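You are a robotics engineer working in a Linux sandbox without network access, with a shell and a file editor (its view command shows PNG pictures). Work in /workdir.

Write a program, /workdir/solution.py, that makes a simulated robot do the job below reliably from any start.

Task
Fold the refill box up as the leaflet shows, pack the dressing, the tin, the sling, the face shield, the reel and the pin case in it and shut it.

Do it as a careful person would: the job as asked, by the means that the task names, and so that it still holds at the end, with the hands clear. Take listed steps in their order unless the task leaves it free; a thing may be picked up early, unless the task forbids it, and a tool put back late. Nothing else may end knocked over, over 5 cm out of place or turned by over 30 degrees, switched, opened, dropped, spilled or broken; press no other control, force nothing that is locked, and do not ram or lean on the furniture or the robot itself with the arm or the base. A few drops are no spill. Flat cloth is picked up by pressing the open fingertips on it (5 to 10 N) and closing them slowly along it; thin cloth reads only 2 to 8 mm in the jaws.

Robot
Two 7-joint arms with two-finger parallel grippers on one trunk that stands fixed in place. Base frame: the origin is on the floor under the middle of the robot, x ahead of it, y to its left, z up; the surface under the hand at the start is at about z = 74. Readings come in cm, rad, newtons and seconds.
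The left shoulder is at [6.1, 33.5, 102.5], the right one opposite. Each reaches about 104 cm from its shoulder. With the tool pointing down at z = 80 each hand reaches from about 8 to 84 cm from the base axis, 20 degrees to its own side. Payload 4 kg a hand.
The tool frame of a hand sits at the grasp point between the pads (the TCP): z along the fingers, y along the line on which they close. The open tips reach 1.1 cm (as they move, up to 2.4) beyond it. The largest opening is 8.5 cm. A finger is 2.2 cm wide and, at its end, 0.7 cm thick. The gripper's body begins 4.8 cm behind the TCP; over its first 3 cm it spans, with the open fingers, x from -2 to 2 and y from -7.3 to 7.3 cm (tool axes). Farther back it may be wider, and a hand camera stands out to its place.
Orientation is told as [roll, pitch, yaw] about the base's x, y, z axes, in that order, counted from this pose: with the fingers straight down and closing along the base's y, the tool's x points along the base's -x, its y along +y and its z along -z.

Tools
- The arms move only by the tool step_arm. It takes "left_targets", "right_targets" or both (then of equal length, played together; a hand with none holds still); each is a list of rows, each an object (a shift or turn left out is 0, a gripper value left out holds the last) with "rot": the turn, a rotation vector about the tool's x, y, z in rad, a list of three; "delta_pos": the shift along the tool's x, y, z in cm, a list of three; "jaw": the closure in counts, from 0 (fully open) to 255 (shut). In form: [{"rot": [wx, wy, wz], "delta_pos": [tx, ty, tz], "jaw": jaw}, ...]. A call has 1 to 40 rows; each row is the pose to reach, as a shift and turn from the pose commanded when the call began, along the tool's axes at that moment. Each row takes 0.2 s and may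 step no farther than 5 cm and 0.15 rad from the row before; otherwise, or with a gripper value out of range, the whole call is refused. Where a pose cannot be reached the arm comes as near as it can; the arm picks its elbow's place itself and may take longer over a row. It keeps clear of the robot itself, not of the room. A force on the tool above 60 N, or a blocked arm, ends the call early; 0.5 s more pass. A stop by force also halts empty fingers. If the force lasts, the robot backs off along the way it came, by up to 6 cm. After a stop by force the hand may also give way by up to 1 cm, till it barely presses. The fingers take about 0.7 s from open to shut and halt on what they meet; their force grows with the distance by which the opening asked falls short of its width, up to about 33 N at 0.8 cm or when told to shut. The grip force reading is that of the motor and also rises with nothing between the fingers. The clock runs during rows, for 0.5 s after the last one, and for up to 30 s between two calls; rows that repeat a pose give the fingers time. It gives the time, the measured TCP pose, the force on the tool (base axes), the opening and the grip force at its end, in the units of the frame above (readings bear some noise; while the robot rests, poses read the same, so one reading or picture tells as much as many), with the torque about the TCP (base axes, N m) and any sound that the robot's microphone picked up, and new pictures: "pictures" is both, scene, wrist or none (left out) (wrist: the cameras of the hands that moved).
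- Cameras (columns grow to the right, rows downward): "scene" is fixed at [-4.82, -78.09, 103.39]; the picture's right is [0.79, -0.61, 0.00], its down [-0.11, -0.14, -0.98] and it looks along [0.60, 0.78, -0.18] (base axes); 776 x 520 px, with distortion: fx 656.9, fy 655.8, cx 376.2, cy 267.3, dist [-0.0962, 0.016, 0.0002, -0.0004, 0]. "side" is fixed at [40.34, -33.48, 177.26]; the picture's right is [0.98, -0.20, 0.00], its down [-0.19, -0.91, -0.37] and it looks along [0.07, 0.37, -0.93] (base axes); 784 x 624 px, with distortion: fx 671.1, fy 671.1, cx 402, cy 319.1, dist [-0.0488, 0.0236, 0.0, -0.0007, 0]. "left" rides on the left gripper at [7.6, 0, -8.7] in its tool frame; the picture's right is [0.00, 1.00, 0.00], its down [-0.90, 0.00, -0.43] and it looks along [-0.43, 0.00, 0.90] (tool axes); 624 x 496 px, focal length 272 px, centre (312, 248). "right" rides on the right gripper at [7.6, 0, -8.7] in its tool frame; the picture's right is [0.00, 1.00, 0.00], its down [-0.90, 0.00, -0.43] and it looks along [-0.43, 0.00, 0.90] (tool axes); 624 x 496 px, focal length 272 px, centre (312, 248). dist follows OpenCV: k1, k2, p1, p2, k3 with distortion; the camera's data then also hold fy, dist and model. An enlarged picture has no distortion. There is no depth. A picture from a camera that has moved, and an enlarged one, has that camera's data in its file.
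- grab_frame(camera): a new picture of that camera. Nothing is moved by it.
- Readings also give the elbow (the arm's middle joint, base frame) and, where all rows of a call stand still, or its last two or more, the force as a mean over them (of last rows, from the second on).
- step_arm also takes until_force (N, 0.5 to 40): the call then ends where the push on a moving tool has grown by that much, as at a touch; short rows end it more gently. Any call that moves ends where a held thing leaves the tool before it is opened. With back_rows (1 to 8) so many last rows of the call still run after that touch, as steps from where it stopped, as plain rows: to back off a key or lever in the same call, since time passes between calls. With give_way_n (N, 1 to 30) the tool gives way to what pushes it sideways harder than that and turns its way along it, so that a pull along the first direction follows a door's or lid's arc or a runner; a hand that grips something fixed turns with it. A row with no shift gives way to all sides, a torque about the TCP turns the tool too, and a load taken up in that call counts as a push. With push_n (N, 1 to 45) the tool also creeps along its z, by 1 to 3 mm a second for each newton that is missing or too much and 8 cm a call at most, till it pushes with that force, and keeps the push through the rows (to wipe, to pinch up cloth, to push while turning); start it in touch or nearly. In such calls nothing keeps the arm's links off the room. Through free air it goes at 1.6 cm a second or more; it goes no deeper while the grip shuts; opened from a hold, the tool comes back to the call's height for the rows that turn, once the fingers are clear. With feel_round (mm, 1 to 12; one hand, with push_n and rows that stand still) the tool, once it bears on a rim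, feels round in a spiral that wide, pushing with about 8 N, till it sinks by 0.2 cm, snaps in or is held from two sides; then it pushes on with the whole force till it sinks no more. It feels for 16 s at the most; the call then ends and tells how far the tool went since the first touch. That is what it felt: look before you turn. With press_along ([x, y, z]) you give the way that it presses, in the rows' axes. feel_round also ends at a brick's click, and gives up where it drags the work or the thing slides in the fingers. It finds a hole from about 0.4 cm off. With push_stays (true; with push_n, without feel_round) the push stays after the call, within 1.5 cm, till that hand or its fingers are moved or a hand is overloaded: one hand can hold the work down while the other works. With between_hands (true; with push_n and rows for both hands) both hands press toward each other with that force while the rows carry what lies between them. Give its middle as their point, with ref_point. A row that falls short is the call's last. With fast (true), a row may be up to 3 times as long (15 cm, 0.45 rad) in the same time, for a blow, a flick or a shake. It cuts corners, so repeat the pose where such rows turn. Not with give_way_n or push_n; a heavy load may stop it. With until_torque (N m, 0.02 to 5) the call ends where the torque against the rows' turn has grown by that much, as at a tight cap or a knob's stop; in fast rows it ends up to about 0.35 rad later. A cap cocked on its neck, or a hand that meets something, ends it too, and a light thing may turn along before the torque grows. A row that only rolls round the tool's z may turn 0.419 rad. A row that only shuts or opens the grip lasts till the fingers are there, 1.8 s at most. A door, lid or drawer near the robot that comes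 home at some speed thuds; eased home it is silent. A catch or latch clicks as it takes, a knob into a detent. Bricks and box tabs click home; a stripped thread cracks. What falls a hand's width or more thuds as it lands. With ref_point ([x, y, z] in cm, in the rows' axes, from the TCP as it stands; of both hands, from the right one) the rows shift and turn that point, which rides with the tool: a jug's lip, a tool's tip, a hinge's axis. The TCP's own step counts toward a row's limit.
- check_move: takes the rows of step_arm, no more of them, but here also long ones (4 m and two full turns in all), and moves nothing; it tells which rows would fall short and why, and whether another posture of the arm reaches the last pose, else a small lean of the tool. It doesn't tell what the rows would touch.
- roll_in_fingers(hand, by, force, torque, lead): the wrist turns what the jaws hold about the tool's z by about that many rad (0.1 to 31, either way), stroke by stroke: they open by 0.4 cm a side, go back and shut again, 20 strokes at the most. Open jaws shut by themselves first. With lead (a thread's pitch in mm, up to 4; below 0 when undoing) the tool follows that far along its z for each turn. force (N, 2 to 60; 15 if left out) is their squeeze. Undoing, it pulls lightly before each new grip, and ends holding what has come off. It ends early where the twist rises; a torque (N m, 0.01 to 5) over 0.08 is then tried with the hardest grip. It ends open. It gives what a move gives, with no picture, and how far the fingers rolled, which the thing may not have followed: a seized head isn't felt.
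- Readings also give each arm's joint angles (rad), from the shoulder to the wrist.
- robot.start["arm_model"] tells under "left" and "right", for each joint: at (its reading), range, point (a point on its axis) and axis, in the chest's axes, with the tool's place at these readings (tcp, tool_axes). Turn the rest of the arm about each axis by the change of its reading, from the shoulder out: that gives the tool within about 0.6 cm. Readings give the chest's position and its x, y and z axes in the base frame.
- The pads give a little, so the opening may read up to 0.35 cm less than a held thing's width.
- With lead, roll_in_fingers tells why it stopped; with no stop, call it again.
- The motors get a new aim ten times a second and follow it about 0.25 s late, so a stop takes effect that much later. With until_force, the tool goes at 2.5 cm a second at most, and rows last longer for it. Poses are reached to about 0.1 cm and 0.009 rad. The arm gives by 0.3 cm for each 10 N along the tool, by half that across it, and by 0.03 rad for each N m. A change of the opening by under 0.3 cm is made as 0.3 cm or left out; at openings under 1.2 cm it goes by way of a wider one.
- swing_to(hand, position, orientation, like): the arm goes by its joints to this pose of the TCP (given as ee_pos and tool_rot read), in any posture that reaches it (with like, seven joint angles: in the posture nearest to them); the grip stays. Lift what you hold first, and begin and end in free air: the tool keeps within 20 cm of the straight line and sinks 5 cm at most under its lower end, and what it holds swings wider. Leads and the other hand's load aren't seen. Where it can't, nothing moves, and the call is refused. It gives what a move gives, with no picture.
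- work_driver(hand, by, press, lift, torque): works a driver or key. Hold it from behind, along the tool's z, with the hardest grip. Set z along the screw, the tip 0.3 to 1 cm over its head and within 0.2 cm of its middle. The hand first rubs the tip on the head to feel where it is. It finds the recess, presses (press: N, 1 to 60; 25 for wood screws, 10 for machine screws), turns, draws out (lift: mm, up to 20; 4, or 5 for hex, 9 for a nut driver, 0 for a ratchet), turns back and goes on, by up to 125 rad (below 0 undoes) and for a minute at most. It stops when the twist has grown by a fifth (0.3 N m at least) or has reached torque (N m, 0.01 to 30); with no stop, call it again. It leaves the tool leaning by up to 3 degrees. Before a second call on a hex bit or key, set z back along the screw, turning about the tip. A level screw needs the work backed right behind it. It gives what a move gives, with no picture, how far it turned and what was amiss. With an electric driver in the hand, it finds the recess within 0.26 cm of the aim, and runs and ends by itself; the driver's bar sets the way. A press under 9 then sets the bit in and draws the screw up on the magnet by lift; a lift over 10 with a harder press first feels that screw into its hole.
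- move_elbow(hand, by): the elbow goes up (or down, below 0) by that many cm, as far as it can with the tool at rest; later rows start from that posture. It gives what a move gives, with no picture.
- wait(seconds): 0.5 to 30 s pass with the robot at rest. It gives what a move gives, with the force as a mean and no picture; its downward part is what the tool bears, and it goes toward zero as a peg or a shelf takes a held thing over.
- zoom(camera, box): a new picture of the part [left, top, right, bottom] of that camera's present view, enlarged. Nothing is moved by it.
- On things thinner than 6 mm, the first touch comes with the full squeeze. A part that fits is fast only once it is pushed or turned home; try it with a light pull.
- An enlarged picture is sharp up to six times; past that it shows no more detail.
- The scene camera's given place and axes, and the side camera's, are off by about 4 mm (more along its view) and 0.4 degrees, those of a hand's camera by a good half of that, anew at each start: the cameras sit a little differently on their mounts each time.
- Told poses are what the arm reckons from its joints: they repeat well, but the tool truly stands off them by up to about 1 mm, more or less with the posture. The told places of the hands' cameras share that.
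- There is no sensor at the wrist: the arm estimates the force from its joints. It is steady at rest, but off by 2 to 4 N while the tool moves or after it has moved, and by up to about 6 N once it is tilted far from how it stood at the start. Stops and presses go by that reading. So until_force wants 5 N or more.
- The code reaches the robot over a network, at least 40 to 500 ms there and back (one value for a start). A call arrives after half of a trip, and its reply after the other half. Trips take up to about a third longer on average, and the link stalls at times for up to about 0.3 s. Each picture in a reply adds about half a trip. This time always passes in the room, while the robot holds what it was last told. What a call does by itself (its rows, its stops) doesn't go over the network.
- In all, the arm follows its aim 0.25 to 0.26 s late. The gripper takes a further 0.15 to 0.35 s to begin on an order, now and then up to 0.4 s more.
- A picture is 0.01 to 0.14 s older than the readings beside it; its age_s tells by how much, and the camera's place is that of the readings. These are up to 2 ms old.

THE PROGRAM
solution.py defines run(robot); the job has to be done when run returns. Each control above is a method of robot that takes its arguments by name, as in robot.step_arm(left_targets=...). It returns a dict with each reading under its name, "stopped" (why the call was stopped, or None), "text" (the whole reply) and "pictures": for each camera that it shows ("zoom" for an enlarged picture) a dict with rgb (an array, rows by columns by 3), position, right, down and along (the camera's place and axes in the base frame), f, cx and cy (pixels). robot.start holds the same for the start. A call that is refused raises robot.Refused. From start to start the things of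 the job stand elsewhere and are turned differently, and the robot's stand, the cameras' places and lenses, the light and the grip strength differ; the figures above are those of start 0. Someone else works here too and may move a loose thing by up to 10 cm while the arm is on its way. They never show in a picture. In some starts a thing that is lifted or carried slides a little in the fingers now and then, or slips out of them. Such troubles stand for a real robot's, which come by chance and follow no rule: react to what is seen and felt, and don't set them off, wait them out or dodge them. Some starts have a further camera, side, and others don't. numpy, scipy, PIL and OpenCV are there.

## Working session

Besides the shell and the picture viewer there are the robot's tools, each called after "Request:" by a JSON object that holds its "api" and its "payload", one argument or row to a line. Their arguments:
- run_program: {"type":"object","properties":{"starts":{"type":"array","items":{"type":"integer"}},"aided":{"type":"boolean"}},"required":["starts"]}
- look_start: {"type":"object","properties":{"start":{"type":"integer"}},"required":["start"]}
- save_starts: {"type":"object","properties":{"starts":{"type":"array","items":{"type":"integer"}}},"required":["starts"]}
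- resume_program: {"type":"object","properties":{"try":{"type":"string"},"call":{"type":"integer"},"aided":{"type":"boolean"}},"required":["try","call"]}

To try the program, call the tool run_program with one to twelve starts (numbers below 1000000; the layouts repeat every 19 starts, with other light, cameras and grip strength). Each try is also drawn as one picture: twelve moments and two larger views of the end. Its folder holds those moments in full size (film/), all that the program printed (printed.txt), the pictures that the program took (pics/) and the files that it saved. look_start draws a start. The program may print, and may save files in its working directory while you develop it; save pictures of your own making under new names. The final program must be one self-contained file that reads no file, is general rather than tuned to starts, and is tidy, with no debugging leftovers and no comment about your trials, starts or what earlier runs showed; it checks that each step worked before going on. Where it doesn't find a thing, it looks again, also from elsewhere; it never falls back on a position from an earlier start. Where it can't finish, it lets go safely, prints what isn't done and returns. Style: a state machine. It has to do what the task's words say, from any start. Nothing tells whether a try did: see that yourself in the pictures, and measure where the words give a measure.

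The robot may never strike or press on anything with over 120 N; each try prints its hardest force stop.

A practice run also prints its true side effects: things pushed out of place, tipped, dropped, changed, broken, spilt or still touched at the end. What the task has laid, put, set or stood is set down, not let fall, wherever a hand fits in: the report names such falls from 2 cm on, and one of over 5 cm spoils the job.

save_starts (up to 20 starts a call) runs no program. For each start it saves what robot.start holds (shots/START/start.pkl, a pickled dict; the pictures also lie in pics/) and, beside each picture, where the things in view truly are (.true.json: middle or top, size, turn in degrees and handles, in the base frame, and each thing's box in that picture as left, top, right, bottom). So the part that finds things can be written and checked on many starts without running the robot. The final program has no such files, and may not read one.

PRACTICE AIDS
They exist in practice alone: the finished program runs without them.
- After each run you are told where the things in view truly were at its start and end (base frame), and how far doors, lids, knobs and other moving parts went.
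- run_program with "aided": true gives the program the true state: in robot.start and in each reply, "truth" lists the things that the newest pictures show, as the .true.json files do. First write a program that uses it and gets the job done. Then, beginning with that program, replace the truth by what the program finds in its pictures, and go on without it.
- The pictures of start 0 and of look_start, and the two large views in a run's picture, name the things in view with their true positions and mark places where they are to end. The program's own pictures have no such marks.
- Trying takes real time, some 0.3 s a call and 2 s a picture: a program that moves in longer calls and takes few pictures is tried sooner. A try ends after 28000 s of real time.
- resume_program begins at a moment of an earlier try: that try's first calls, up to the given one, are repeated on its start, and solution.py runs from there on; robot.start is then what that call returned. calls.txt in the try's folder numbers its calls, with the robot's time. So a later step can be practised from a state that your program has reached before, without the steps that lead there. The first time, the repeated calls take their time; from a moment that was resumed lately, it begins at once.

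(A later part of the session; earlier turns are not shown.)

View /workdir/tmp/a.png

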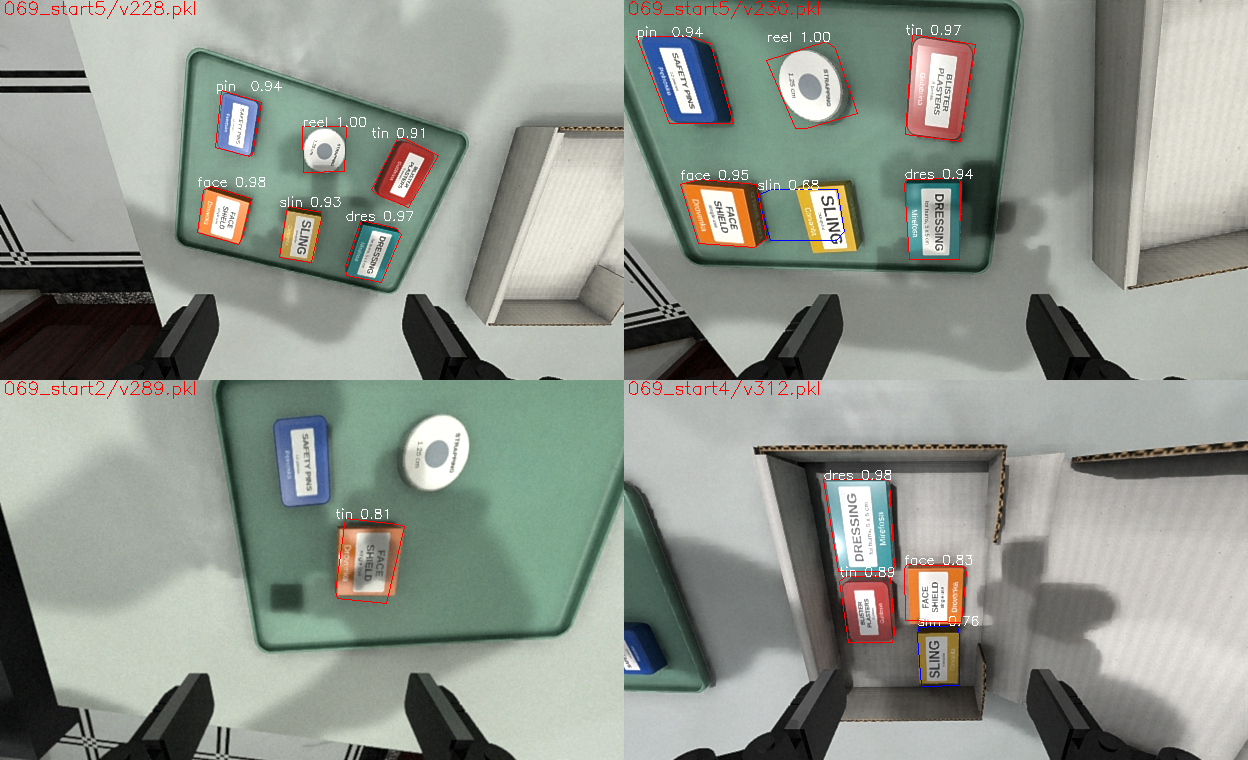

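```bash
cd /workdir && wc -l dev/src/*.py && cat dev/src/a_geom.py dev/src/b_hand.py
```

```text
  216 dev/src/a_geom.py
  197 dev/src/b_hand.py
   78 dev/src/c_box.py
  302 dev/src/d_eyes.py
  694 dev/src/e_job.py
 1487 total
import collections
import contextlib
import functools
import itertools
import re
import time

import cv2
import numpy as np
from scipy import ndimage, optimize
from scipy.spatial.transform import Rotation


# ---------------------------------------------------------------- geometry

def vec(*values):
    return np.array(values, float)


EX, EY, UP = np.eye(3)
TOOL_DOWN = np.diag([-1.0, 1.0, -1.0])
HALF_TURN = np.diag([-1.0, -1.0, 1.0])
TABLE = 74.0


def unit(v):
    return np.asarray(v, float) / np.linalg.norm(v)


def sin(degrees):
    return np.sin(np.radians(degrees))


def cos(degrees):
    return np.cos(np.radians(degrees))


def heading(degrees):
    return vec(cos(degrees), sin(degrees), 0)


def turn(rotvec):
    return Rotation.from_rotvec(rotvec).as_matrix()


def rotvec(R):
    return Rotation.from_matrix(R).as_rotvec()


def yawed(degrees):
    return turn(UP * np.radians(degrees))


def wrap(angle, period=360):
    return (angle + period / 2) % period - period / 2


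def tool_axes(along, across):
    z = unit(along)
    y = unit(across - z * (across @ z))
    return np.column_stack([np.cross(y, z), y, z])


def leaning(toward, degrees):
    """Direction of the fingers when the wrist leans that way from the vertical."""
    return -UP * cos(degrees) - unit(toward) * sin(degrees)


class Frame:
    """A level frame on the table."""

    def __init__(self, x, y, yaw):
        self.x, self.y, self.yaw = x, y, yaw
        self.origin, self.axes = vec(x, y, TABLE), yawed(yaw)

    def to_base(self, points):
        return self.origin + np.asarray(points, float) @ self.axes.T

    def to_local(self, points):
        return (np.asarray(points, float) - self.origin) @ self.axes

    def distance(self, other):
        """How far a point of a thing the size of the box may lie apart in the two frames."""
        return np.linalg.norm(self.origin - other.origin) + 0.3 * abs(wrap(self.yaw - other.yaw))

    def place(self, poses):
        return [Pose(self.to_base(q.p), self.axes @ q.R, q.width) for q in poses]


# ---------------------------------------------------------------- gripper and arm models

OPEN = 8.5
USUAL_POSTURE = vec(0, 0.5, -0.7, 1.5, 0.35, 1.3)
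JOINT_GIVE = vec(1.1, 1.2, 1.1, 1.0, 2.8, 2.8, 2.8) * 1e-5     # rad per N cm


def tip_reach(width):
    """How far the fingertips stand beyond the TCP at this opening."""
    return 5.7 * np.sqrt(1 - (width / 11.4 - 0.108) ** 2) - 3.28


class Pose:
    """Place and axes of the TCP, with the opening of the jaws."""

    def __init__(self, p, R, width):
        self.p, self.R, self.width = p, R, width

    def shifted(self, by):
        return Pose(self.p + by, self.R, self.width)

    def opened(self, width):
        return Pose(self.p, self.R, width)

    def flipped(self):
        return Pose(self.p, self.R @ HALF_TURN, self.width)

    def tips(self):
        return self.p + self.R[:, 2] * tip_reach(self.width)


def tips_at(point, along, across, width):
    """The pose with the middle between the fingertips at this point."""
    R = tool_axes(along, across)
    return Pose(point - R[:, 2] * tip_reach(width), R, width)


def finger_at(point, along, side, width):
    """The pose with the inner edge of one fingertip, the one toward side, at this point."""
    return tips_at(point - tool_axes(along, side)[:, 1] * width / 2, along, side, width)


def edge_at(point, toward, lean, width):
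    """The pose, leaning that way, with the lower edges of both fingertips at this point."""
    toward = unit(toward)
    return tips_at(point - 1.1 * (toward * cos(lean) - UP * sin(lean)), leaning(toward, lean), np.cross(UP, toward), width)


def camera_up(pose):
    return pose if pose.R[2, 0] > 0 else pose.flipped()


def between(a, b, step, angle):
    """Evenly spaced poses after a, up to b."""
    spin = rotvec(a.R.T @ b.R)
    count = int(max(np.linalg.norm(b.p - a.p) / step, np.linalg.norm(spin) / angle) * 0.9999) + 1
    return [Pose(a.p + (b.p - a.p) * t, a.R @ turn(spin * t), b.width) for t in np.arange(1, count + 1) / count]


def blend(a, b, count):
    """That many poses from a to b, along which the opening changes evenly too."""
    b = b if b.R[:, 1] @ a.R[:, 1] > 0 else b.flipped()
    spin = rotvec(a.R.T @ b.R)
    return [Pose(a.p + (b.p - a.p) * t, a.R @ turn(spin * t), a.width + (b.width - a.width) * t)
            for t in np.arange(1, count + 1) / count]


class Kinematics:
    """One arm, as robot.start describes it."""

    def __init__(self, start, side):
        model = start['arm_model'][side]
        origin, chest = np.array(start['chest position']), np.array(start['chest axes']).T
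        self.at = np.array(model['at'])
        self.low, self.high = np.array(model['range']).T
        self.points = np.array(model['point']) @ chest.T + origin
        self.axes = np.array([unit(chest @ a) for a in model['axis']])
        self.skews = [np.cross(np.eye(3), a) for a in self.axes]
        self.shoulder = self.points[1]
        self.tcp = chest @ model['tcp'] + origin
        self.R = Rotation.from_matrix(chest @ np.array(model['tool_axes']).T).as_matrix()

    def forward(self, q):
        R, t, points, axes = np.eye(3), np.zeros(3), [], []
        for axis, skew, point, angle in zip(self.axes, self.skews, self.points, q - self.at):
            points.append(R @ point + t)
            axes.append(R @ axis)
            step = np.eye(3) + np.sin(angle) * skew + (1 - np.cos(angle)) * skew @ skew
            t, R = t + R @ (point - step @ point), R @ step
        return R @ self.tcp + t, R @ self.R, np.array(points), np.array(axes)

    def solve(self, pose, q):
        """Joint angles near q that reach the pose, or None."""
        for _ in range(40):
            p, R, points, axes = self.forward(q)
            error = np.r_[(pose.p - p) / 30, rotvec(pose.R @ R.T)]
            if np.abs(error).max() < 2e-3:
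                return q
            J = np.vstack([np.cross(axes, p - points).T / 30, axes.T])
            change = J.T @ np.linalg.solve(J @ J.T + 2e-3 * np.eye(6), error)
            q = np.clip(q + change * min(1, 0.4 / np.abs(change).max()), self.low + 0.06, self.high - 0.06)
        return None

    def give(self, q, force, point):
        """Shift and turn of the tool under a force that acts on it at a point."""
        p, _, points, axes = self.forward(q)
        bend = JOINT_GIVE * (np.cross(axes, point - points) @ force)
        return bend @ np.cross(axes, p - points), bend @ axes

    def balls(self, pose, q):
        """Centres and radii of balls that cover the hand and the forearm."""
        half = pose.width / 2
        hand = [(0, 0, -z, 4.3) for z in (8.5, 12.5, 16.5, 21, 26)]
        hand += [(0, 0, -31, 5.5), (7.6, 0, -9.5, 2.6), (-4, 0, -9.5, 2.3)]
        for s in (-1, 1):
            hand += [(0, s * (half + 0.6), 0.4, 1.3), (0, s * (half + 1), -1.8, 1.6),
                     (0, s * (3.9 + half / 3), -4.6, 2.1), (5.2, s * 2.2, -16, 3.2)]
        hand = np.array(hand)
        joints = self.forward(q)[2]
        forearm = np.linspace(joints[5], joints[3], 5)[1:]
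        return np.vstack([pose.p + hand[:, :3] @ pose.R.T, forearm]), np.r_[hand[:, 3], [5.0] * 4]


def gap(a, b):
    """Least distance between two sets of balls."""
    return (np.linalg.norm(a[0][:, None] - b[0], axis=2) - a[1][:, None] - b[1]).min()


# ---------------------------------------------------------------- moving the hands

class Trouble(Exception):
    """A step did not come out as it should."""


class Hand:
    """One arm with its gripper. Keeps the commanded pose, from which rows are counted."""

    def __init__(self, robot, readings, side):
        self.robot, self.readings, self.side = robot, readings, side
        self.arm = Kinematics(readings, side)
        self.other = None
        self.pose = self.measured(OPEN)
        self.walls = [(EY, 66)]     # planes to keep off: (normal, offset)
        self.bearing = None         # the pose and the force reading with which a lasting push began
        self.heard = ''

    def measured(self, width=None):
        R = Rotation.from_euler('xyz', self.readings[self.side + '_tool_rot']).as_matrix() @ TOOL_DOWN
        return Pose(np.array(self.readings[self.side + '_ee_pos']), R, self.pose.width if width is None else width)

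    @property
    def joints(self):
        return np.array(self.readings[self.side + '_joint angles'])

    @property
    def opening(self):
        return self.readings[self.side + '_grip_width']

    @property
    def force(self):
        return np.array(self.readings[self.side + '_wrist_force'])

    @property
    def grips(self):
        return self.readings[self.side + '_grasp_force'] > 8

    def alike(self, pose):
        return pose if pose.R[:, 1] @ self.pose.R[:, 1] > 0 else pose.flipped()

    def row(self, pose):
        return {'delta_pos': (self.pose.R.T @ (pose.p - self.pose.p)).tolist(),
                'rot': rotvec(self.pose.R.T @ pose.R).tolist(),
                'jaw': jaw_counts(pose.width)}

    def note(self, reply):
        self.readings.update(reply)
        self.heard += ' '.join(re.findall(r'heard: (.*)', reply['text']))
        if reply['stopped']:                    # a stop makes both hands stay where they are
            self.other.pose = self.other.measured()

    def wait(self, seconds):
        self.note(self.robot.wait(seconds=seconds))

    def follow(self, poses, step=4.9, angle=0.148, carrying=False, **options):
        """Pass through the poses, each with its fingers the way round that lies nearest."""
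        while True:
            path = [self.pose]
            for pose in poses:
                pose = pose if pose.R[:, 1] @ path[-1].R[:, 1] > 0 else pose.flipped()
                path += between(path[-1], pose, step, angle)
            part, poses = path[1:41], path[41:]
            reply = self.robot.step_arm(**{self.side + '_targets': [self.row(q) for q in part]}, **options)
            self.note(reply)
            self.pose, stopped = part[-1], reply['stopped']
            here = self.measured()
            slack = 1.5 + 0.15 * np.linalg.norm(self.force)
            astray = max(np.linalg.norm(here.p - self.pose.p), 15 * np.linalg.norm(rotvec(here.R.T @ self.pose.R))) > slack
            if stopped and 'left the tool' in stopped and not carrying:
                row = re.search(r'row (\d+)', stopped)
                self.pose, poses = here, part[int(row[1]) - 1 if row else -1:] + poses
            elif stopped or 'push_n' in options:
                self.pose = here if astray or 'until_force' not in options else Pose(here.p, self.pose.R, here.width)
                if stopped and 'until_force' not in options:
                    raise Trouble(f'the {self.side} hand was stopped: {stopped}')
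                return reply
            elif astray:
                self.pose = here
                raise Trouble(f'the {self.side} hand fell short')
            if not poses:
                return reply

    def shift(self, by, **options):
        return self.follow([self.pose.shifted(by)], **options)

    def feel(self, by, force=5):
        """Shift until something is touched; tells whether it was."""
        return bool(self.shift(by, until_force=force)['stopped'])

    def bear(self, force, along=-UP):
        """Press on what the fingers touch, and keep pressing."""
        self.bearing = self.pose, self.force
        way = self.arm.give(self.joints, along, self.pose.tips())[0]
        way = unit(0.38 * way + 0.62 * along * (way @ along))
        self.follow([self.pose] * 6, push_n=float(force * way @ along), push_stays=True,
                    press_along=(self.pose.R.T @ way).tolist())

    def release(self, up=3):
        """End a lasting push without sliding: the arm's give is taken back before the fingers rise."""
        if self.bearing:
            (rest, unloaded), self.bearing = self.bearing, None
            here = self.measured()
            give = self.arm.give(self.joints, self.force - unloaded + 5 * UP, rest.tips())[0]
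            self.pose, relaxed = Pose(here.p - give, rest.R, here.width), Pose(here.p, rest.R, here.width)
            with contextlib.suppress(Trouble):
                self.follow([relaxed, relaxed.shifted(up * UP)])
            self.pose = self.measured()

    def straighten(self):
        """Swing the arm to its usual posture, with the elbow out, if it is far from it. The tool ends where it is."""
        if self.joints[1] > 0.1 and self.joints[2] < 0.2:
            return
        orientation = Rotation.from_matrix(self.pose.R @ TOOL_DOWN).as_euler('xyz')
        for roll in (2.4, 0, -2.4):
            like = self.arm.solve(self.pose, np.r_[USUAL_POSTURE, roll])
            if like is not None and like[2] < 0:
                with contextlib.suppress(self.robot.Refused):
                    self.readings.update(self.robot.swing_to(hand=self.side, position=self.pose.p.tolist(),
                                                             orientation=orientation.tolist(), like=like.tolist()))
                    self.pose = self.measured()
                    return

    def reaches(self, poses):
        """Whether the arm can take all these poses, one way round or the other."""
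        return any(all(self.arm.solve(pose, self.joints) is not None for pose in choice)
                   for choice in (poses, [pose.flipped() for pose in poses]))

    def balls(self):
        return self.arm.balls(self.measured(), self.joints)

    def room(self, poses):
        """Least distance from the other arm, and from the walls, along the poses; None where they are out of reach."""
        other, q, from_arm, from_walls = self.other.balls(), self.joints, np.inf, np.inf
        for pose in poses:
            q = self.arm.solve(pose, q)
            if q is None:
                return None
            centres, radii = self.arm.balls(pose, q)
            from_arm = min(from_arm, gap((centres, radii), other))
            from_walls = min(from_walls, *((offset - centres @ normal - radii).min() for normal, offset in self.walls))
        return from_arm, from_walls

    def flight(self, goal, height, long_way, detour):
        """Poses that rise to the height, cross over while turning and come down at the goal."""
        a, level = self.pose, max(TABLE + height, min(self.pose.p[2], goal.p[2]))
        start, end = (vec(q.p[0], q.p[1], max(q.p[2], level)) for q in (a, goal))
        axis = np.cross(a.R[:, 2], goal.R[:, 2])
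        tilt = axis / max(np.linalg.norm(axis), 1e-9) * np.arccos(np.clip(a.R[:, 2] @ goal.R[:, 2], -1, 1))
        roll = rotvec((turn(tilt) @ a.R).T @ goal.R)[2]
        roll -= 2 * np.pi * np.sign(roll) * long_way
        length = np.linalg.norm(end - start) + 2 * np.linalg.norm(detour)
        count = int(max(length / 4.8, np.hypot(roll, np.linalg.norm(tilt)) / 0.145)) + 1
        crossing = [Pose(start + (end - start) * t + detour * np.sin(np.pi * t),
                         turn(tilt * t) @ a.R @ turn(UP * roll * t), goal.width)
                    for t in np.arange(1, count + 1) / count]
        return [Pose(start, a.R, a.width)] + crossing + [goal]

    def travel(self, work, height=12, either_way=True, **options):
        """Go through free air to the first of these poses, turned so that all of them can be reached."""
        if np.linalg.norm(self.measured().p - self.pose.p) > 0.25:
            self.pose = self.measured()
        aside = EY if self.side == 'left' else -EY
        best = None
        for detour in (0 * UP, 10 * aside, 20 * aside + 5 * UP):
            for poses in (work, [q.flipped() for q in work])[:1 + either_way]:
                for long_way in (False, True):
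                    path = self.flight(poses[0], height, long_way, detour)
                    room = self.room(path[1:-1:2] + poses)
                    if room and room[0] > -0.5:
                        merit = 25 * min(room[0], 2.5) + 15 * min(room[1], 1) - len(path)
                        if best is None or merit > best[0]:
                            best = merit, room[0], path
            if best and best[1] > 1.5:
                break
        if best is None:
            raise Trouble(f'no free way for the {self.side} hand')
        return self.follow(best[2], **options)


def move_together(paths):
    """Move one or both hands through paths of equal length whose poses lie close enough for single rows."""
    robot = next(iter(paths)).robot
    for first in range(0, len(next(iter(paths.values()))), 40):
        parts = {hand: [hand.alike(pose) for pose in path[first:first + 40]] for hand, path in paths.items()}
        reply = robot.step_arm(**{hand.side + '_targets': [hand.row(q) for q in part] for hand, part in parts.items()})
        for hand, part in parts.items():
            hand.note(reply)
            hand.pose = hand.measured() if reply['stopped'] else part[-1]
        if reply['stopped']:
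            raise Trouble(f'the hands were stopped: {reply["stopped"]}')


def jaw_counts(width):
    return int(round(np.clip(255 * (1 - width / OPEN), 0, 255)))
```

```bash
cd /workdir && cat dev/src/c_box.py dev/src/d_eyes.py
```

```text
# ---------------------------------------------------------------- the box and its contents
# Box frame: origin under the middle of the floor, y toward the lid; the near side is that of negative x.

CARD = 0.3
SIDE_HINGE, EAR_HINGE, WALL_HINGE, WALL = 10.66, 7.33, 7.66, 4.9
WING_HINGE, LID, FLAP = 10.2, 14.29, 4.1
FLAP_HINGE = WALL_HINGE + WALL + LID
ENDS = {'near': -1, 'far': 1, 'front': -1, 'back': 1}


def strip(inner, outer):
    """Outline of a panel across the middle of the blank, from (half width, y) at both its ends."""
    return [inner, outer, (-outer[0], outer[1]), (-inner[0], inner[1])]


def panel_table():
    """For each panel: the one it hangs on, the way out from its hinge, and its flat outline, which begins on the hinge."""
    panels = {'floor': (None, EY, strip((10.66, -7.66), (10.66, 7.66))),
              'front wall': ('floor', -EY, strip((10.8, -7.66), (10.8, -12.56))),
              'wall top': ('front wall', -EY, strip((10.4, -12.56), (10.4, -13.22))),
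              'inner wall': ('wall top', -EY, strip((10.4, -13.22), (10.15, -18.05))),
              'back wall': ('floor', EY, strip((10.8, 7.66), (10.8, 12.56))),
              'lid': ('back wall', EY, strip((10.2, 12.56), (10.2, 26.85))),
              'flap': ('lid', EY, strip((9.5, 26.85), (8.5, 30.95)))}
    side = [(10.66, -7.33), (15.65, -7.33), (15.65, 7.33), (10.66, 7.33)]
    ear = [(10.9, 7.33), (15.45, 7.33), (15.45, 11.2), (14.5, 13.1), (10.9, 13.1)]
    wing = [(10.2, 13.3), (11.5, 13.9), (12.5, 15), (13.5, 16.7), (14.3, 18.2), (14.3, 24.5), (10.2, 26.2)]
    for name in ('near', 'far'):
        sx = ENDS[name]
        panels[f'{name} side'] = ('floor', sx * EX, vec(sx, 1) * side)
        panels[f'{name} wing'] = ('lid', sx * EX, vec(sx, 1) * wing)
        for end in ('front', 'back'):
            panels[f'{name} {end} ear'] = (f'{name} side', ENDS[end] * EY, vec(sx, ENDS[end]) * ear)
    return {name: (parent, out, np.array([(x, y, z) for z in (0, CARD) for x, y in outline]))
            for name, (parent, out, outline) in panels.items()}


PANELS = panel_table()


def folded(angles):
    """Corners of all panels in the box frame, with the hinges at these angles."""
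    motions, corners = {None: (np.eye(3), np.zeros(3))}, []
    for name, (parent, out, outline) in PANELS.items():
        R, t = motions[parent]
        if angles.get(name):
            hinge, bend = outline[0] + UP * CARD / 2, turn(np.cross(out, UP) * np.radians(angles[name]))
            R, t = R @ bend, t + R @ (hinge - bend @ hinge)
        motions[name] = R, t
        corners.append(outline @ R.T + t)
    return corners


def on_lid(wall, lid, radius, outward=0):
    """The point on the lid's middle line at a distance from its hinge, with the back wall and the lid at these angles."""
    hinge = vec(0, WALL_HINGE + WALL * cos(wall), CARD / 2 + WALL * sin(wall))
    return hinge + radius * vec(0, cos(wall + lid), sin(wall + lid)) + outward * vec(0, sin(wall + lid), -cos(wall + lid))


def footprint(angles):
    """Points along the edges of all panels."""
    return np.vstack([np.linspace(c[:len(c) // 2], np.roll(c[:len(c) // 2], 1, 0), 5).reshape(-1, 3) for c in folded(angles)])


Thing = collections.namedtuple('Thing', 'size hue place')     # the hue in degrees, the place in the box frame
THINGS = {'dressing': Thing(vec(6.6, 4.4, 1.8), 186, vec(-6.0, -2.5, 0)),
          'tin': Thing(vec(5.8, 4.0, 1.8), 1, vec(1.2, -2.8, 0)),
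          'sling': Thing(vec(5.6, 3.8, 2.0), 43, vec(6.1, 3.4, 0)),
          'face shield': Thing(vec(5.0, 4.6, 1.9), 22, vec(-0.3, 3.3, 0)),
          'reel': Thing(vec(4.2, 4.2, 1.7), None, vec(7.2, -2.6, 0)),
          'pin case': Thing(vec(5.0, 3.4, 1.7), 222, vec(-6.5, 3.6, 0))}


def block(size):
    """Corners of a block that lies on the tray or on the box's floor, around the origin of its frame."""
    return np.array(list(itertools.product((-0.5, 0.5), (-0.5, 0.5), (0, 1)))) * size + CARD * UP


# ---------------------------------------------------------------- seeing

FINGERS_ROW = 288    # the fingers reach up to this row of a hand camera's picture
CARD_TINT = 0.04     # how much redder the card is than the table, as log(red / green)


def blurred(image, sigma):
    return cv2.GaussianBlur(image, (0, 0), sigma)


def grown(mask, radius):
    disc = cv2.getStructuringElement(cv2.MORPH_ELLIPSE, (2 * abs(radius) + 1,) * 2)
    return (cv2.dilate if radius > 0 else cv2.erode)(mask.astype(np.uint8), disc) > 0


def climb(score, values, steps, halvings):
    """Raise the score by trying a step up and down in each value, with ever smaller steps."""
    values, steps = np.array(values, float), np.array(steps, float)
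    best = score(values)
    for _ in range(halvings + 1):
        for _ in range(12):
            before = best
            for move in np.vstack([np.diag(steps), -np.diag(steps)]):
                while (tried := score(values + move)) > best:
                    best, values = tried, values + move
            if best == before:
                break
        steps /= 2
    return values, best


class View:
    """A picture from a hand camera, with the camera's place."""

    def __init__(self, picture, error=np.zeros(4)):
        self.rgb = picture['rgb']
        self.f, self.centre = picture['f'], vec(picture['cx'], picture['cy']) - 0.5
        self.told = picture['position'], np.column_stack([picture['right'], picture['down'], picture['along']])
        self.place(error)

    def place(self, error):
        position, axes = self.told
        self.position, self.axes = position + axes @ error[:3], axes @ yawed(error[3])

    def project(self, points):
        local = (points - self.position) @ self.axes
        return self.centre + self.f * local[..., :2] / np.maximum(local[..., 2:], 1)

    def back_project(self, pixels, height):
        rays = np.concatenate([(pixels - self.centre) / self.f, np.ones_like(pixels[..., :1])], -1) @ self.axes.T
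        return self.position + rays * (TABLE + height - self.position[2]) / np.minimum(rays[..., 2:], -0.05)

    def sample(self, image, points):
        pixels = self.project(points)
        return ndimage.map_coordinates(image, [pixels[..., 1], pixels[..., 0]], order=1)

    def cover(self, solids, scale=1):
        """Mask of what convex solids, given by their corners, cover in the picture."""
        mask = np.zeros(np.multiply(self.rgb.shape[:2], scale), np.uint8)
        for corners in solids:
            pixels = (np.clip(self.project(corners), -3000, 3000) + 0.5) * scale - 0.5
            cv2.fillConvexPoly(mask, cv2.convexHull(np.round(pixels * 16).astype(np.int32)), 1, shift=4)
        return mask

    def read_colours(self, balls):
        """Tell card (1) from table and coloured things (-1), and from what the arms hide (0)."""
        levels = np.log(blurred(self.rgb.astype(np.float32), 1.2) + 1)
        light, red, blue = levels.mean(2), levels[..., 0] - levels[..., 1], levels[..., 2] - levels[..., 1]
        self.light = light - np.percentile(light[:len(light) // 2], 70)
        self.pixels = np.dstack(np.meshgrid(*map(np.arange, light.shape[::-1]))).astype(float)
        rays = self.back_project(self.pixels[::4, ::4], 0) - self.position
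        offsets = balls[0] - self.position
        nearest = np.maximum(rays @ offsets.T, 0) / np.linalg.norm(rays, axis=2, keepdims=True)
        hidden = ((offsets ** 2).sum(1) - nearest ** 2 < (balls[1] + 0.8) ** 2).any(2)
        self.hidden = cv2.resize(hidden.astype(np.float32), light.shape[::-1]) > 0
        plain = (self.light > -0.6) & ~self.hidden
        bins = np.arange(-0.4, 0.4, 0.002)
        counts = ndimage.gaussian_filter1d(np.histogram(blurred(red, 2)[plain], bins)[0] * 1.0, 2) ** 0.4
        apart = round(CARD_TINT / 0.002)
        table = bins[np.argmax(counts[:-apart] * counts[apart:] - 0.5 * counts[apart // 2:-apart // 2] ** 2)] + 0.001
        self.red = red - table
        self.blue = blue - np.median(blue[plain & (np.abs(self.red) < 0.015)])
        balanced = np.exp(np.dstack([self.red, 0 * light, self.blue])).astype(np.float32)
        self.hue, self.saturation = cv2.split(cv2.cvtColor(balanced, cv2.COLOR_RGB2HSV))[:2]
        self.coloured = grown(grown(np.hypot(self.red, self.blue) > 0.16, -3), 3) & (self.light > -1.6)
        self.card = np.clip(2.5 * (self.red / CARD_TINT - 0.5), -1, 1)
        self.card[self.coloured & (np.abs(self.hue - 30) > 20)] = -1            # the card's cut edges are brown
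        self.card[self.hidden | grown(grown((self.light < -0.85) & ~self.coloured, -3), 5)] = 0
        return self

    def plain_behind(self, pose):
        """Whether only light things without colour lie behind the open pads."""
        around = [(x, s * y, z) for s in (-1, 1) for x, y, z in ((1.5, 4.6, 1.8), (1.5, 3.7, 1.6), (0, 3.6, 1.1), (-1.3, 3.7, 1.1),
                                                                (-1.5, 3.7, 0), (-1.5, 3.8, -1.2))]
        points = pose.p + np.array(around) @ pose.R.T
        return not self.sample(np.float32(self.coloured | (self.light < -0.7)), points).any()


def camera_error(picture, pose):
    """How the camera sits off its told place (shift along its axes, roll), seen from the outline of the open pads."""
    edges, half = [], OPEN / 2
    for s in (-1, 1):
        for a, b, out in (((0.87, half + 0.15, 0), (0.87, half + 0.55, 0), UP),
                          ((0.6, half, 0), (-0.85, half, 0), -EY),
                          ((-1.06, half, -0.4), (-1.06, half, -3), -EY)):
            line = np.linspace(a, b, 12) + UP * tip_reach(OPEN)
            edges.append(np.array([line + out * 0.05, line - out * 0.05]) * vec(1, s, 1))
    points, error = pose.p + np.concatenate(edges, 1) @ pose.R.T, np.zeros(4)
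    for sigma in (4, 2, 1):
        grey = blurred(picture['rgb'].mean(2), sigma)
        level = grey.mean()

        def misfit(e):
            outside, inside = View(picture, e).sample(grey, points)
            return 0.004 * (e @ e) - np.mean(outside - inside) * sigma / level

        simplex = error + np.vstack([np.zeros(4), 0.1 * np.eye(4)])
        error = optimize.minimize(misfit, error, method='Nelder-Mead', options={'initial_simplex': simplex, 'xatol': 2e-3}).x
    return error


def fit_box(views, frame, angles, free=()):
    """The frame, and the angles of the free panels, with which the box's silhouette fits the views best."""
    evidence = [cv2.resize(view.card, None, fx=2, fy=2) for view in views]
    start = np.array([frame.x, frame.y, frame.yaw] + [angles[name] for name in free])
    spread = np.array([1, 1, 3] + [25] * len(free))
    fold = functools.lru_cache(64)(lambda values: folded({**angles, **dict(zip(free, values))}))

    def score(values):
        if np.abs(values[3:] - 47).max(initial=0) > 50:
            return -np.inf
        place = Frame(*values[:3])
        solids = [place.to_base(corners) for corners in fold(tuple(values[3:]))]
        total = 0
        for view, card in zip(views, evidence):
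            mask = view.cover(solids, 2)
            total += cv2.mean(card, mask)[0] * cv2.countNonZero(mask)
        return total / 4 - 12 * np.sqrt(0.01 + ((values - start) / spread) ** 2).sum()

    values = start
    for first in range(3, len(start) - (len(free) > 1)):        # panels are tried in pairs, as one may hang on the other
        choices = [[*range(0, 91, 15), value] for value in values[first:first + 2]]
        values = max((np.r_[values[:first], pair, values[first + 2:]] for pair in itertools.product(*choices)), key=score)
    values = climb(score, values, [0.4, 0.4, 1] + [8] * len(free), 4)[0]
    return Frame(*values[:3]), {**angles, **dict(zip(free, values[3:]))}


def agreement(views, frame, angles):
    """Share of the silhouette's rim that looks as it should, and how many pixels of it are in sight."""
    solids, right, seen = [frame.to_base(corners) for corners in folded(angles)], 0, 0
    for view in views:
        mask, skip = view.cover(solids), round(90 / max(view.position[2] - TABLE, 15))
        for sign in (1, -1):
            ring = grown(mask, -sign * skip) ^ grown(mask, -sign * (skip + 3))
            right += np.sum(sign * view.card[ring] > 0)
            seen += np.count_nonzero(view.card[ring])
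    return right / max(seen, 1), seen / 6


def top_map(views, name, step):
    """A quantity of the views laid out on the table, as an array over x and y, with the places of its cells."""
    x, y = np.meshgrid(np.arange(5, 105, step), np.arange(-50, 80, step), indexing='ij')
    points = np.dstack([x, y, np.full_like(x, TABLE + CARD)])
    total, count = 0, 0
    for view in views:
        valid = view.sample((view.card != 0).astype(np.float32), points) > 0.9
        total = total + view.sample(getattr(view, name).astype(np.float32), points) * valid
        count = count + valid
    return (total / np.maximum(count, 1)).astype(np.float32), points


def search_box(views, angles, yaws):
    """A rough frame of the box, wherever it lies in the views."""
    step, half = 0.7, 52
    card, points = top_map(views, 'card', step)
    corners, best = folded(angles), (-np.inf,)
    for yaw in yaws:
        mask = np.zeros((2 * half + 1,) * 2, np.uint8)
        for panel in corners:
            cells = (panel @ yawed(yaw).T)[:, 1::-1] / step + half
            cv2.fillConvexPoly(mask, cv2.convexHull(np.round(cells).astype(np.int32)), 1)
        scores = cv2.filter2D(card, -1, np.float32(2 * mask) - grown(mask, 4) - 0.6 * grown(mask, -4).astype(np.float32),
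                              borderType=cv2.BORDER_CONSTANT)
        at = np.unravel_index(scores.argmax(), scores.shape)
        best = max(best, (scores[at], *points[at][:2], yaw))
    return Frame(*best[1:])


def find_block(view, thing):
    """The frame of a coloured thing and how well its silhouette fits there, from 0 to 1."""
    spread, least = (10.5, 0.2) if thing.hue < 90 else (16, 0.12)       # shaded card has a warm hue too
    mask = (np.abs(wrap(view.hue - thing.hue)) < spread) & (view.saturation > least) & (view.light > -2) & ~view.hidden
    rows, columns = np.nonzero(grown(grown(mask, -1), 1))
    pixels = np.column_stack([columns, rows])
    places = view.back_project(pixels * 1.0, CARD + 0.7 * thing.size[2])[:, :2]
    radius, corners, best = np.hypot(*thing.size[:2]) / 2 + 0.9, block(thing.size), (None, 0)
    left = np.linalg.norm(places - view.position[:2], axis=1) < 1.3 * (view.position[2] - TABLE)
    for _ in range(3):
        if left.sum() < 40:
            break
        seeds = places[left][::left.sum() // 150 + 1]
        middle = seeds[(np.linalg.norm(seeds[:, None] - seeds, axis=2) < radius).sum(1).argmax()]
        for _ in range(3):
            near = left & (np.linalg.norm(places - middle, axis=1) < radius)
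            middle, sides, yaw = cv2.minAreaRect(np.float32(places[near]))
        left &= ~near
        blob = cv2.fillConvexPoly(np.zeros(mask.shape, np.float32), cv2.convexHull(pixels[near].astype(np.int32)), 1)
        evidence = cv2.resize(np.float32(2 * blob - 1), None, fx=2, fy=2)

        def score(values):
            cover = view.cover([Frame(*values).to_base(corners)], 2)
            return cv2.mean(evidence, cover)[0] * cv2.countNonZero(cover)

        values = max((climb(score, [*middle, yaw + more], [0.3, 0.3, 4], 3) for more in (0, 90)), key=lambda fit: fit[1])[0]
        cover = view.cover([Frame(*values).to_base(corners)])
        overlap = (cover * blob).sum() / np.maximum(cover, blob).sum()
        best = max(best, (Frame(*values), overlap), key=lambda found: found[1])
    return best


def find_reel(view, thing):
    """The frame of the white disc with the grey hub, and how clearly it shows, from 0 to 1."""
    step, height = 0.1, CARD + thing.size[2]
    reach = np.arange(-1, 1, step / (view.position[2] - TABLE)) * (view.position[2] - TABLE)
    middle = view.back_project(view.centre - vec(0, 70), height)
    points = middle + np.dstack([*np.meshgrid(reach, reach), np.zeros((len(reach),) * 2)])
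    light, white = (view.sample(np.float32(image), points) for image in (view.light, (view.saturation < 0.15) & (view.card != 0)))
    across = np.arange(-27, 28) * step
    radius, sector = np.hypot(*np.meshgrid(across, across)), np.floor(np.arctan2(*np.meshgrid(across, across)) * 3 / np.pi) % 6

    def mean(image, inner, outer, part=None):
        kernel = np.float32((radius >= inner) & (radius < outer) & (part is None or sector == part))
        return cv2.filter2D(image, -1, kernel / kernel.sum())

    rings = [mean(light, 0.9, 2, part) for part in range(6)]
    edge = np.min([ring - mean(light, 2.2, 2.7, part) for part, ring in enumerate(rings)], axis=0)
    hub = np.median(rings, axis=0) - mean(light, 0, 0.7)
    clear = np.minimum(np.minimum(edge, hub) / 0.15, 1) * (mean(white, 0, 2) > 0.85)
    best = np.where(clear > clear.max() - 0.2, edge + hub, -np.inf).argmax()
    return Frame(*points.reshape(-1, 3)[best, :2], 0), clear.max()


def find_thing(view, thing):
    """The frame of a thing in the view, or None."""
    frame, quality = (find_reel if thing.hue is None else find_block)(view, thing)
    if quality > 0.8:
        pixels = view.project(frame.to_base(block(thing.size)))
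        if (pixels > 5).all() and (pixels < 2 * view.centre - 5).all() and pixels[:, 1].max() < FINGERS_ROW:
            return frame


class Table:
    """The room on the table: its near edge, the leaflet's foot, and how far each place is from leaflet and tray."""
    STEP = 0.5

    def __init__(self, views, solids):
        card, points = top_map(views, 'card', self.STEP)
        self.corner, x, y = points[0, 0, :2], points[..., 0], points[..., 1]
        box = np.zeros(card.shape, np.uint8)
        for corners in solids:
            cells = (corners[:, :2] - self.corner)[:, ::-1] / self.STEP
            cv2.fillConvexPoly(box, cv2.convexHull(np.round(cells).astype(np.int32)), 1)
        box = grown(box, 3)
        band = (y[0] > -10) & (y[0] < 45)
        bare = ((card < -0.4) | box)[:, band].mean(1)
        rise = np.median(np.abs(np.gradient(top_map(views, 'light', self.STEP)[0][:, band], axis=0)), axis=1)
        self.edge = x[:, 0][((bare < 0.7) | (rise > 0.06)) & (x[:, 0] < 45)].max(initial=15)
        coloured = (top_map(views, 'coloured', self.STEP)[0] > 0.4) & (x > self.edge) & (y > -45)
        tray = grown(grown(grown(coloured, 3), -5), 2)
        leaflet = grown(grown((card > 0) & ~box & ~tray & (x > self.edge + 40) & (y > -30) & (y < 60), -4), 4)
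        self.leaflet = x[leaflet].min(initial=self.edge + 60)
        self.tray = points[tray].mean(0) if tray.any() else vec(45, -20, TABLE)
        self.distances = ndimage.distance_transform_edt(~(leaflet | tray)) * self.STEP

    def distance(self, points):
        cells = np.moveaxis((points[..., :2] - self.corner) / self.STEP, -1, 0)
        return ndimage.map_coordinates(self.distances, cells, order=1, mode='nearest')

    def spot(self, outline, least_x, least_y):
        """The free place for this outline, with the lid to the left, that lies nearest to the right arm."""
        frames = [Frame(x, y, 0) for x in np.arange(least_x, self.leaflet - 20.5) for y in np.arange(least_y, 40)]
        return min(frames, key=lambda f: f.y + 0.9 * f.x + 20 * max(0, 2 - self.distance(f.to_base(outline)).min()))

    def route(self, outline, start, goal):
        """Frames a short step apart that lead the outline from start to goal, past leaflet and tray."""
        middle = (outline.min(0) + outline.max(0)) / 2
        a, b = (vec(*f.to_base(middle)[:2], wrap(f.yaw)) for f in (start, goal))

        def frames(via):
            legs = [np.linspace(p, q, int(np.linalg.norm((q - p) * vec(1, 1, 0.3)) / 1.5) + 2)[1:] for p, q in ((a, via), (via, b))]
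            return [Frame(*(place[:2] - (yawed(place[2]) @ middle)[:2]), place[2]) for place in np.vstack(legs)]

        def cost(route):
            room = self.distance(np.array([f.to_base(outline) for f in route])).min(1)
            overhang = self.edge + 12 - np.array([f.x for f in route])
            return len(route) + 6 * np.maximum(3 - room, 0) @ np.maximum(3 - room, 0) + np.maximum(overhang, 0).sum()

        vias = [vec((a[0] + b[0]) / 2 + dx, (a[1] + b[1]) / 2 + dy, a[2] + (b[2] - a[2]) * share)
                for dx in range(-12, 13, 3) for dy in range(-3, 13, 3) for share in (0.1, 0.5, 0.9)]
        return [start] + min(map(frames, vias), key=cost)
```

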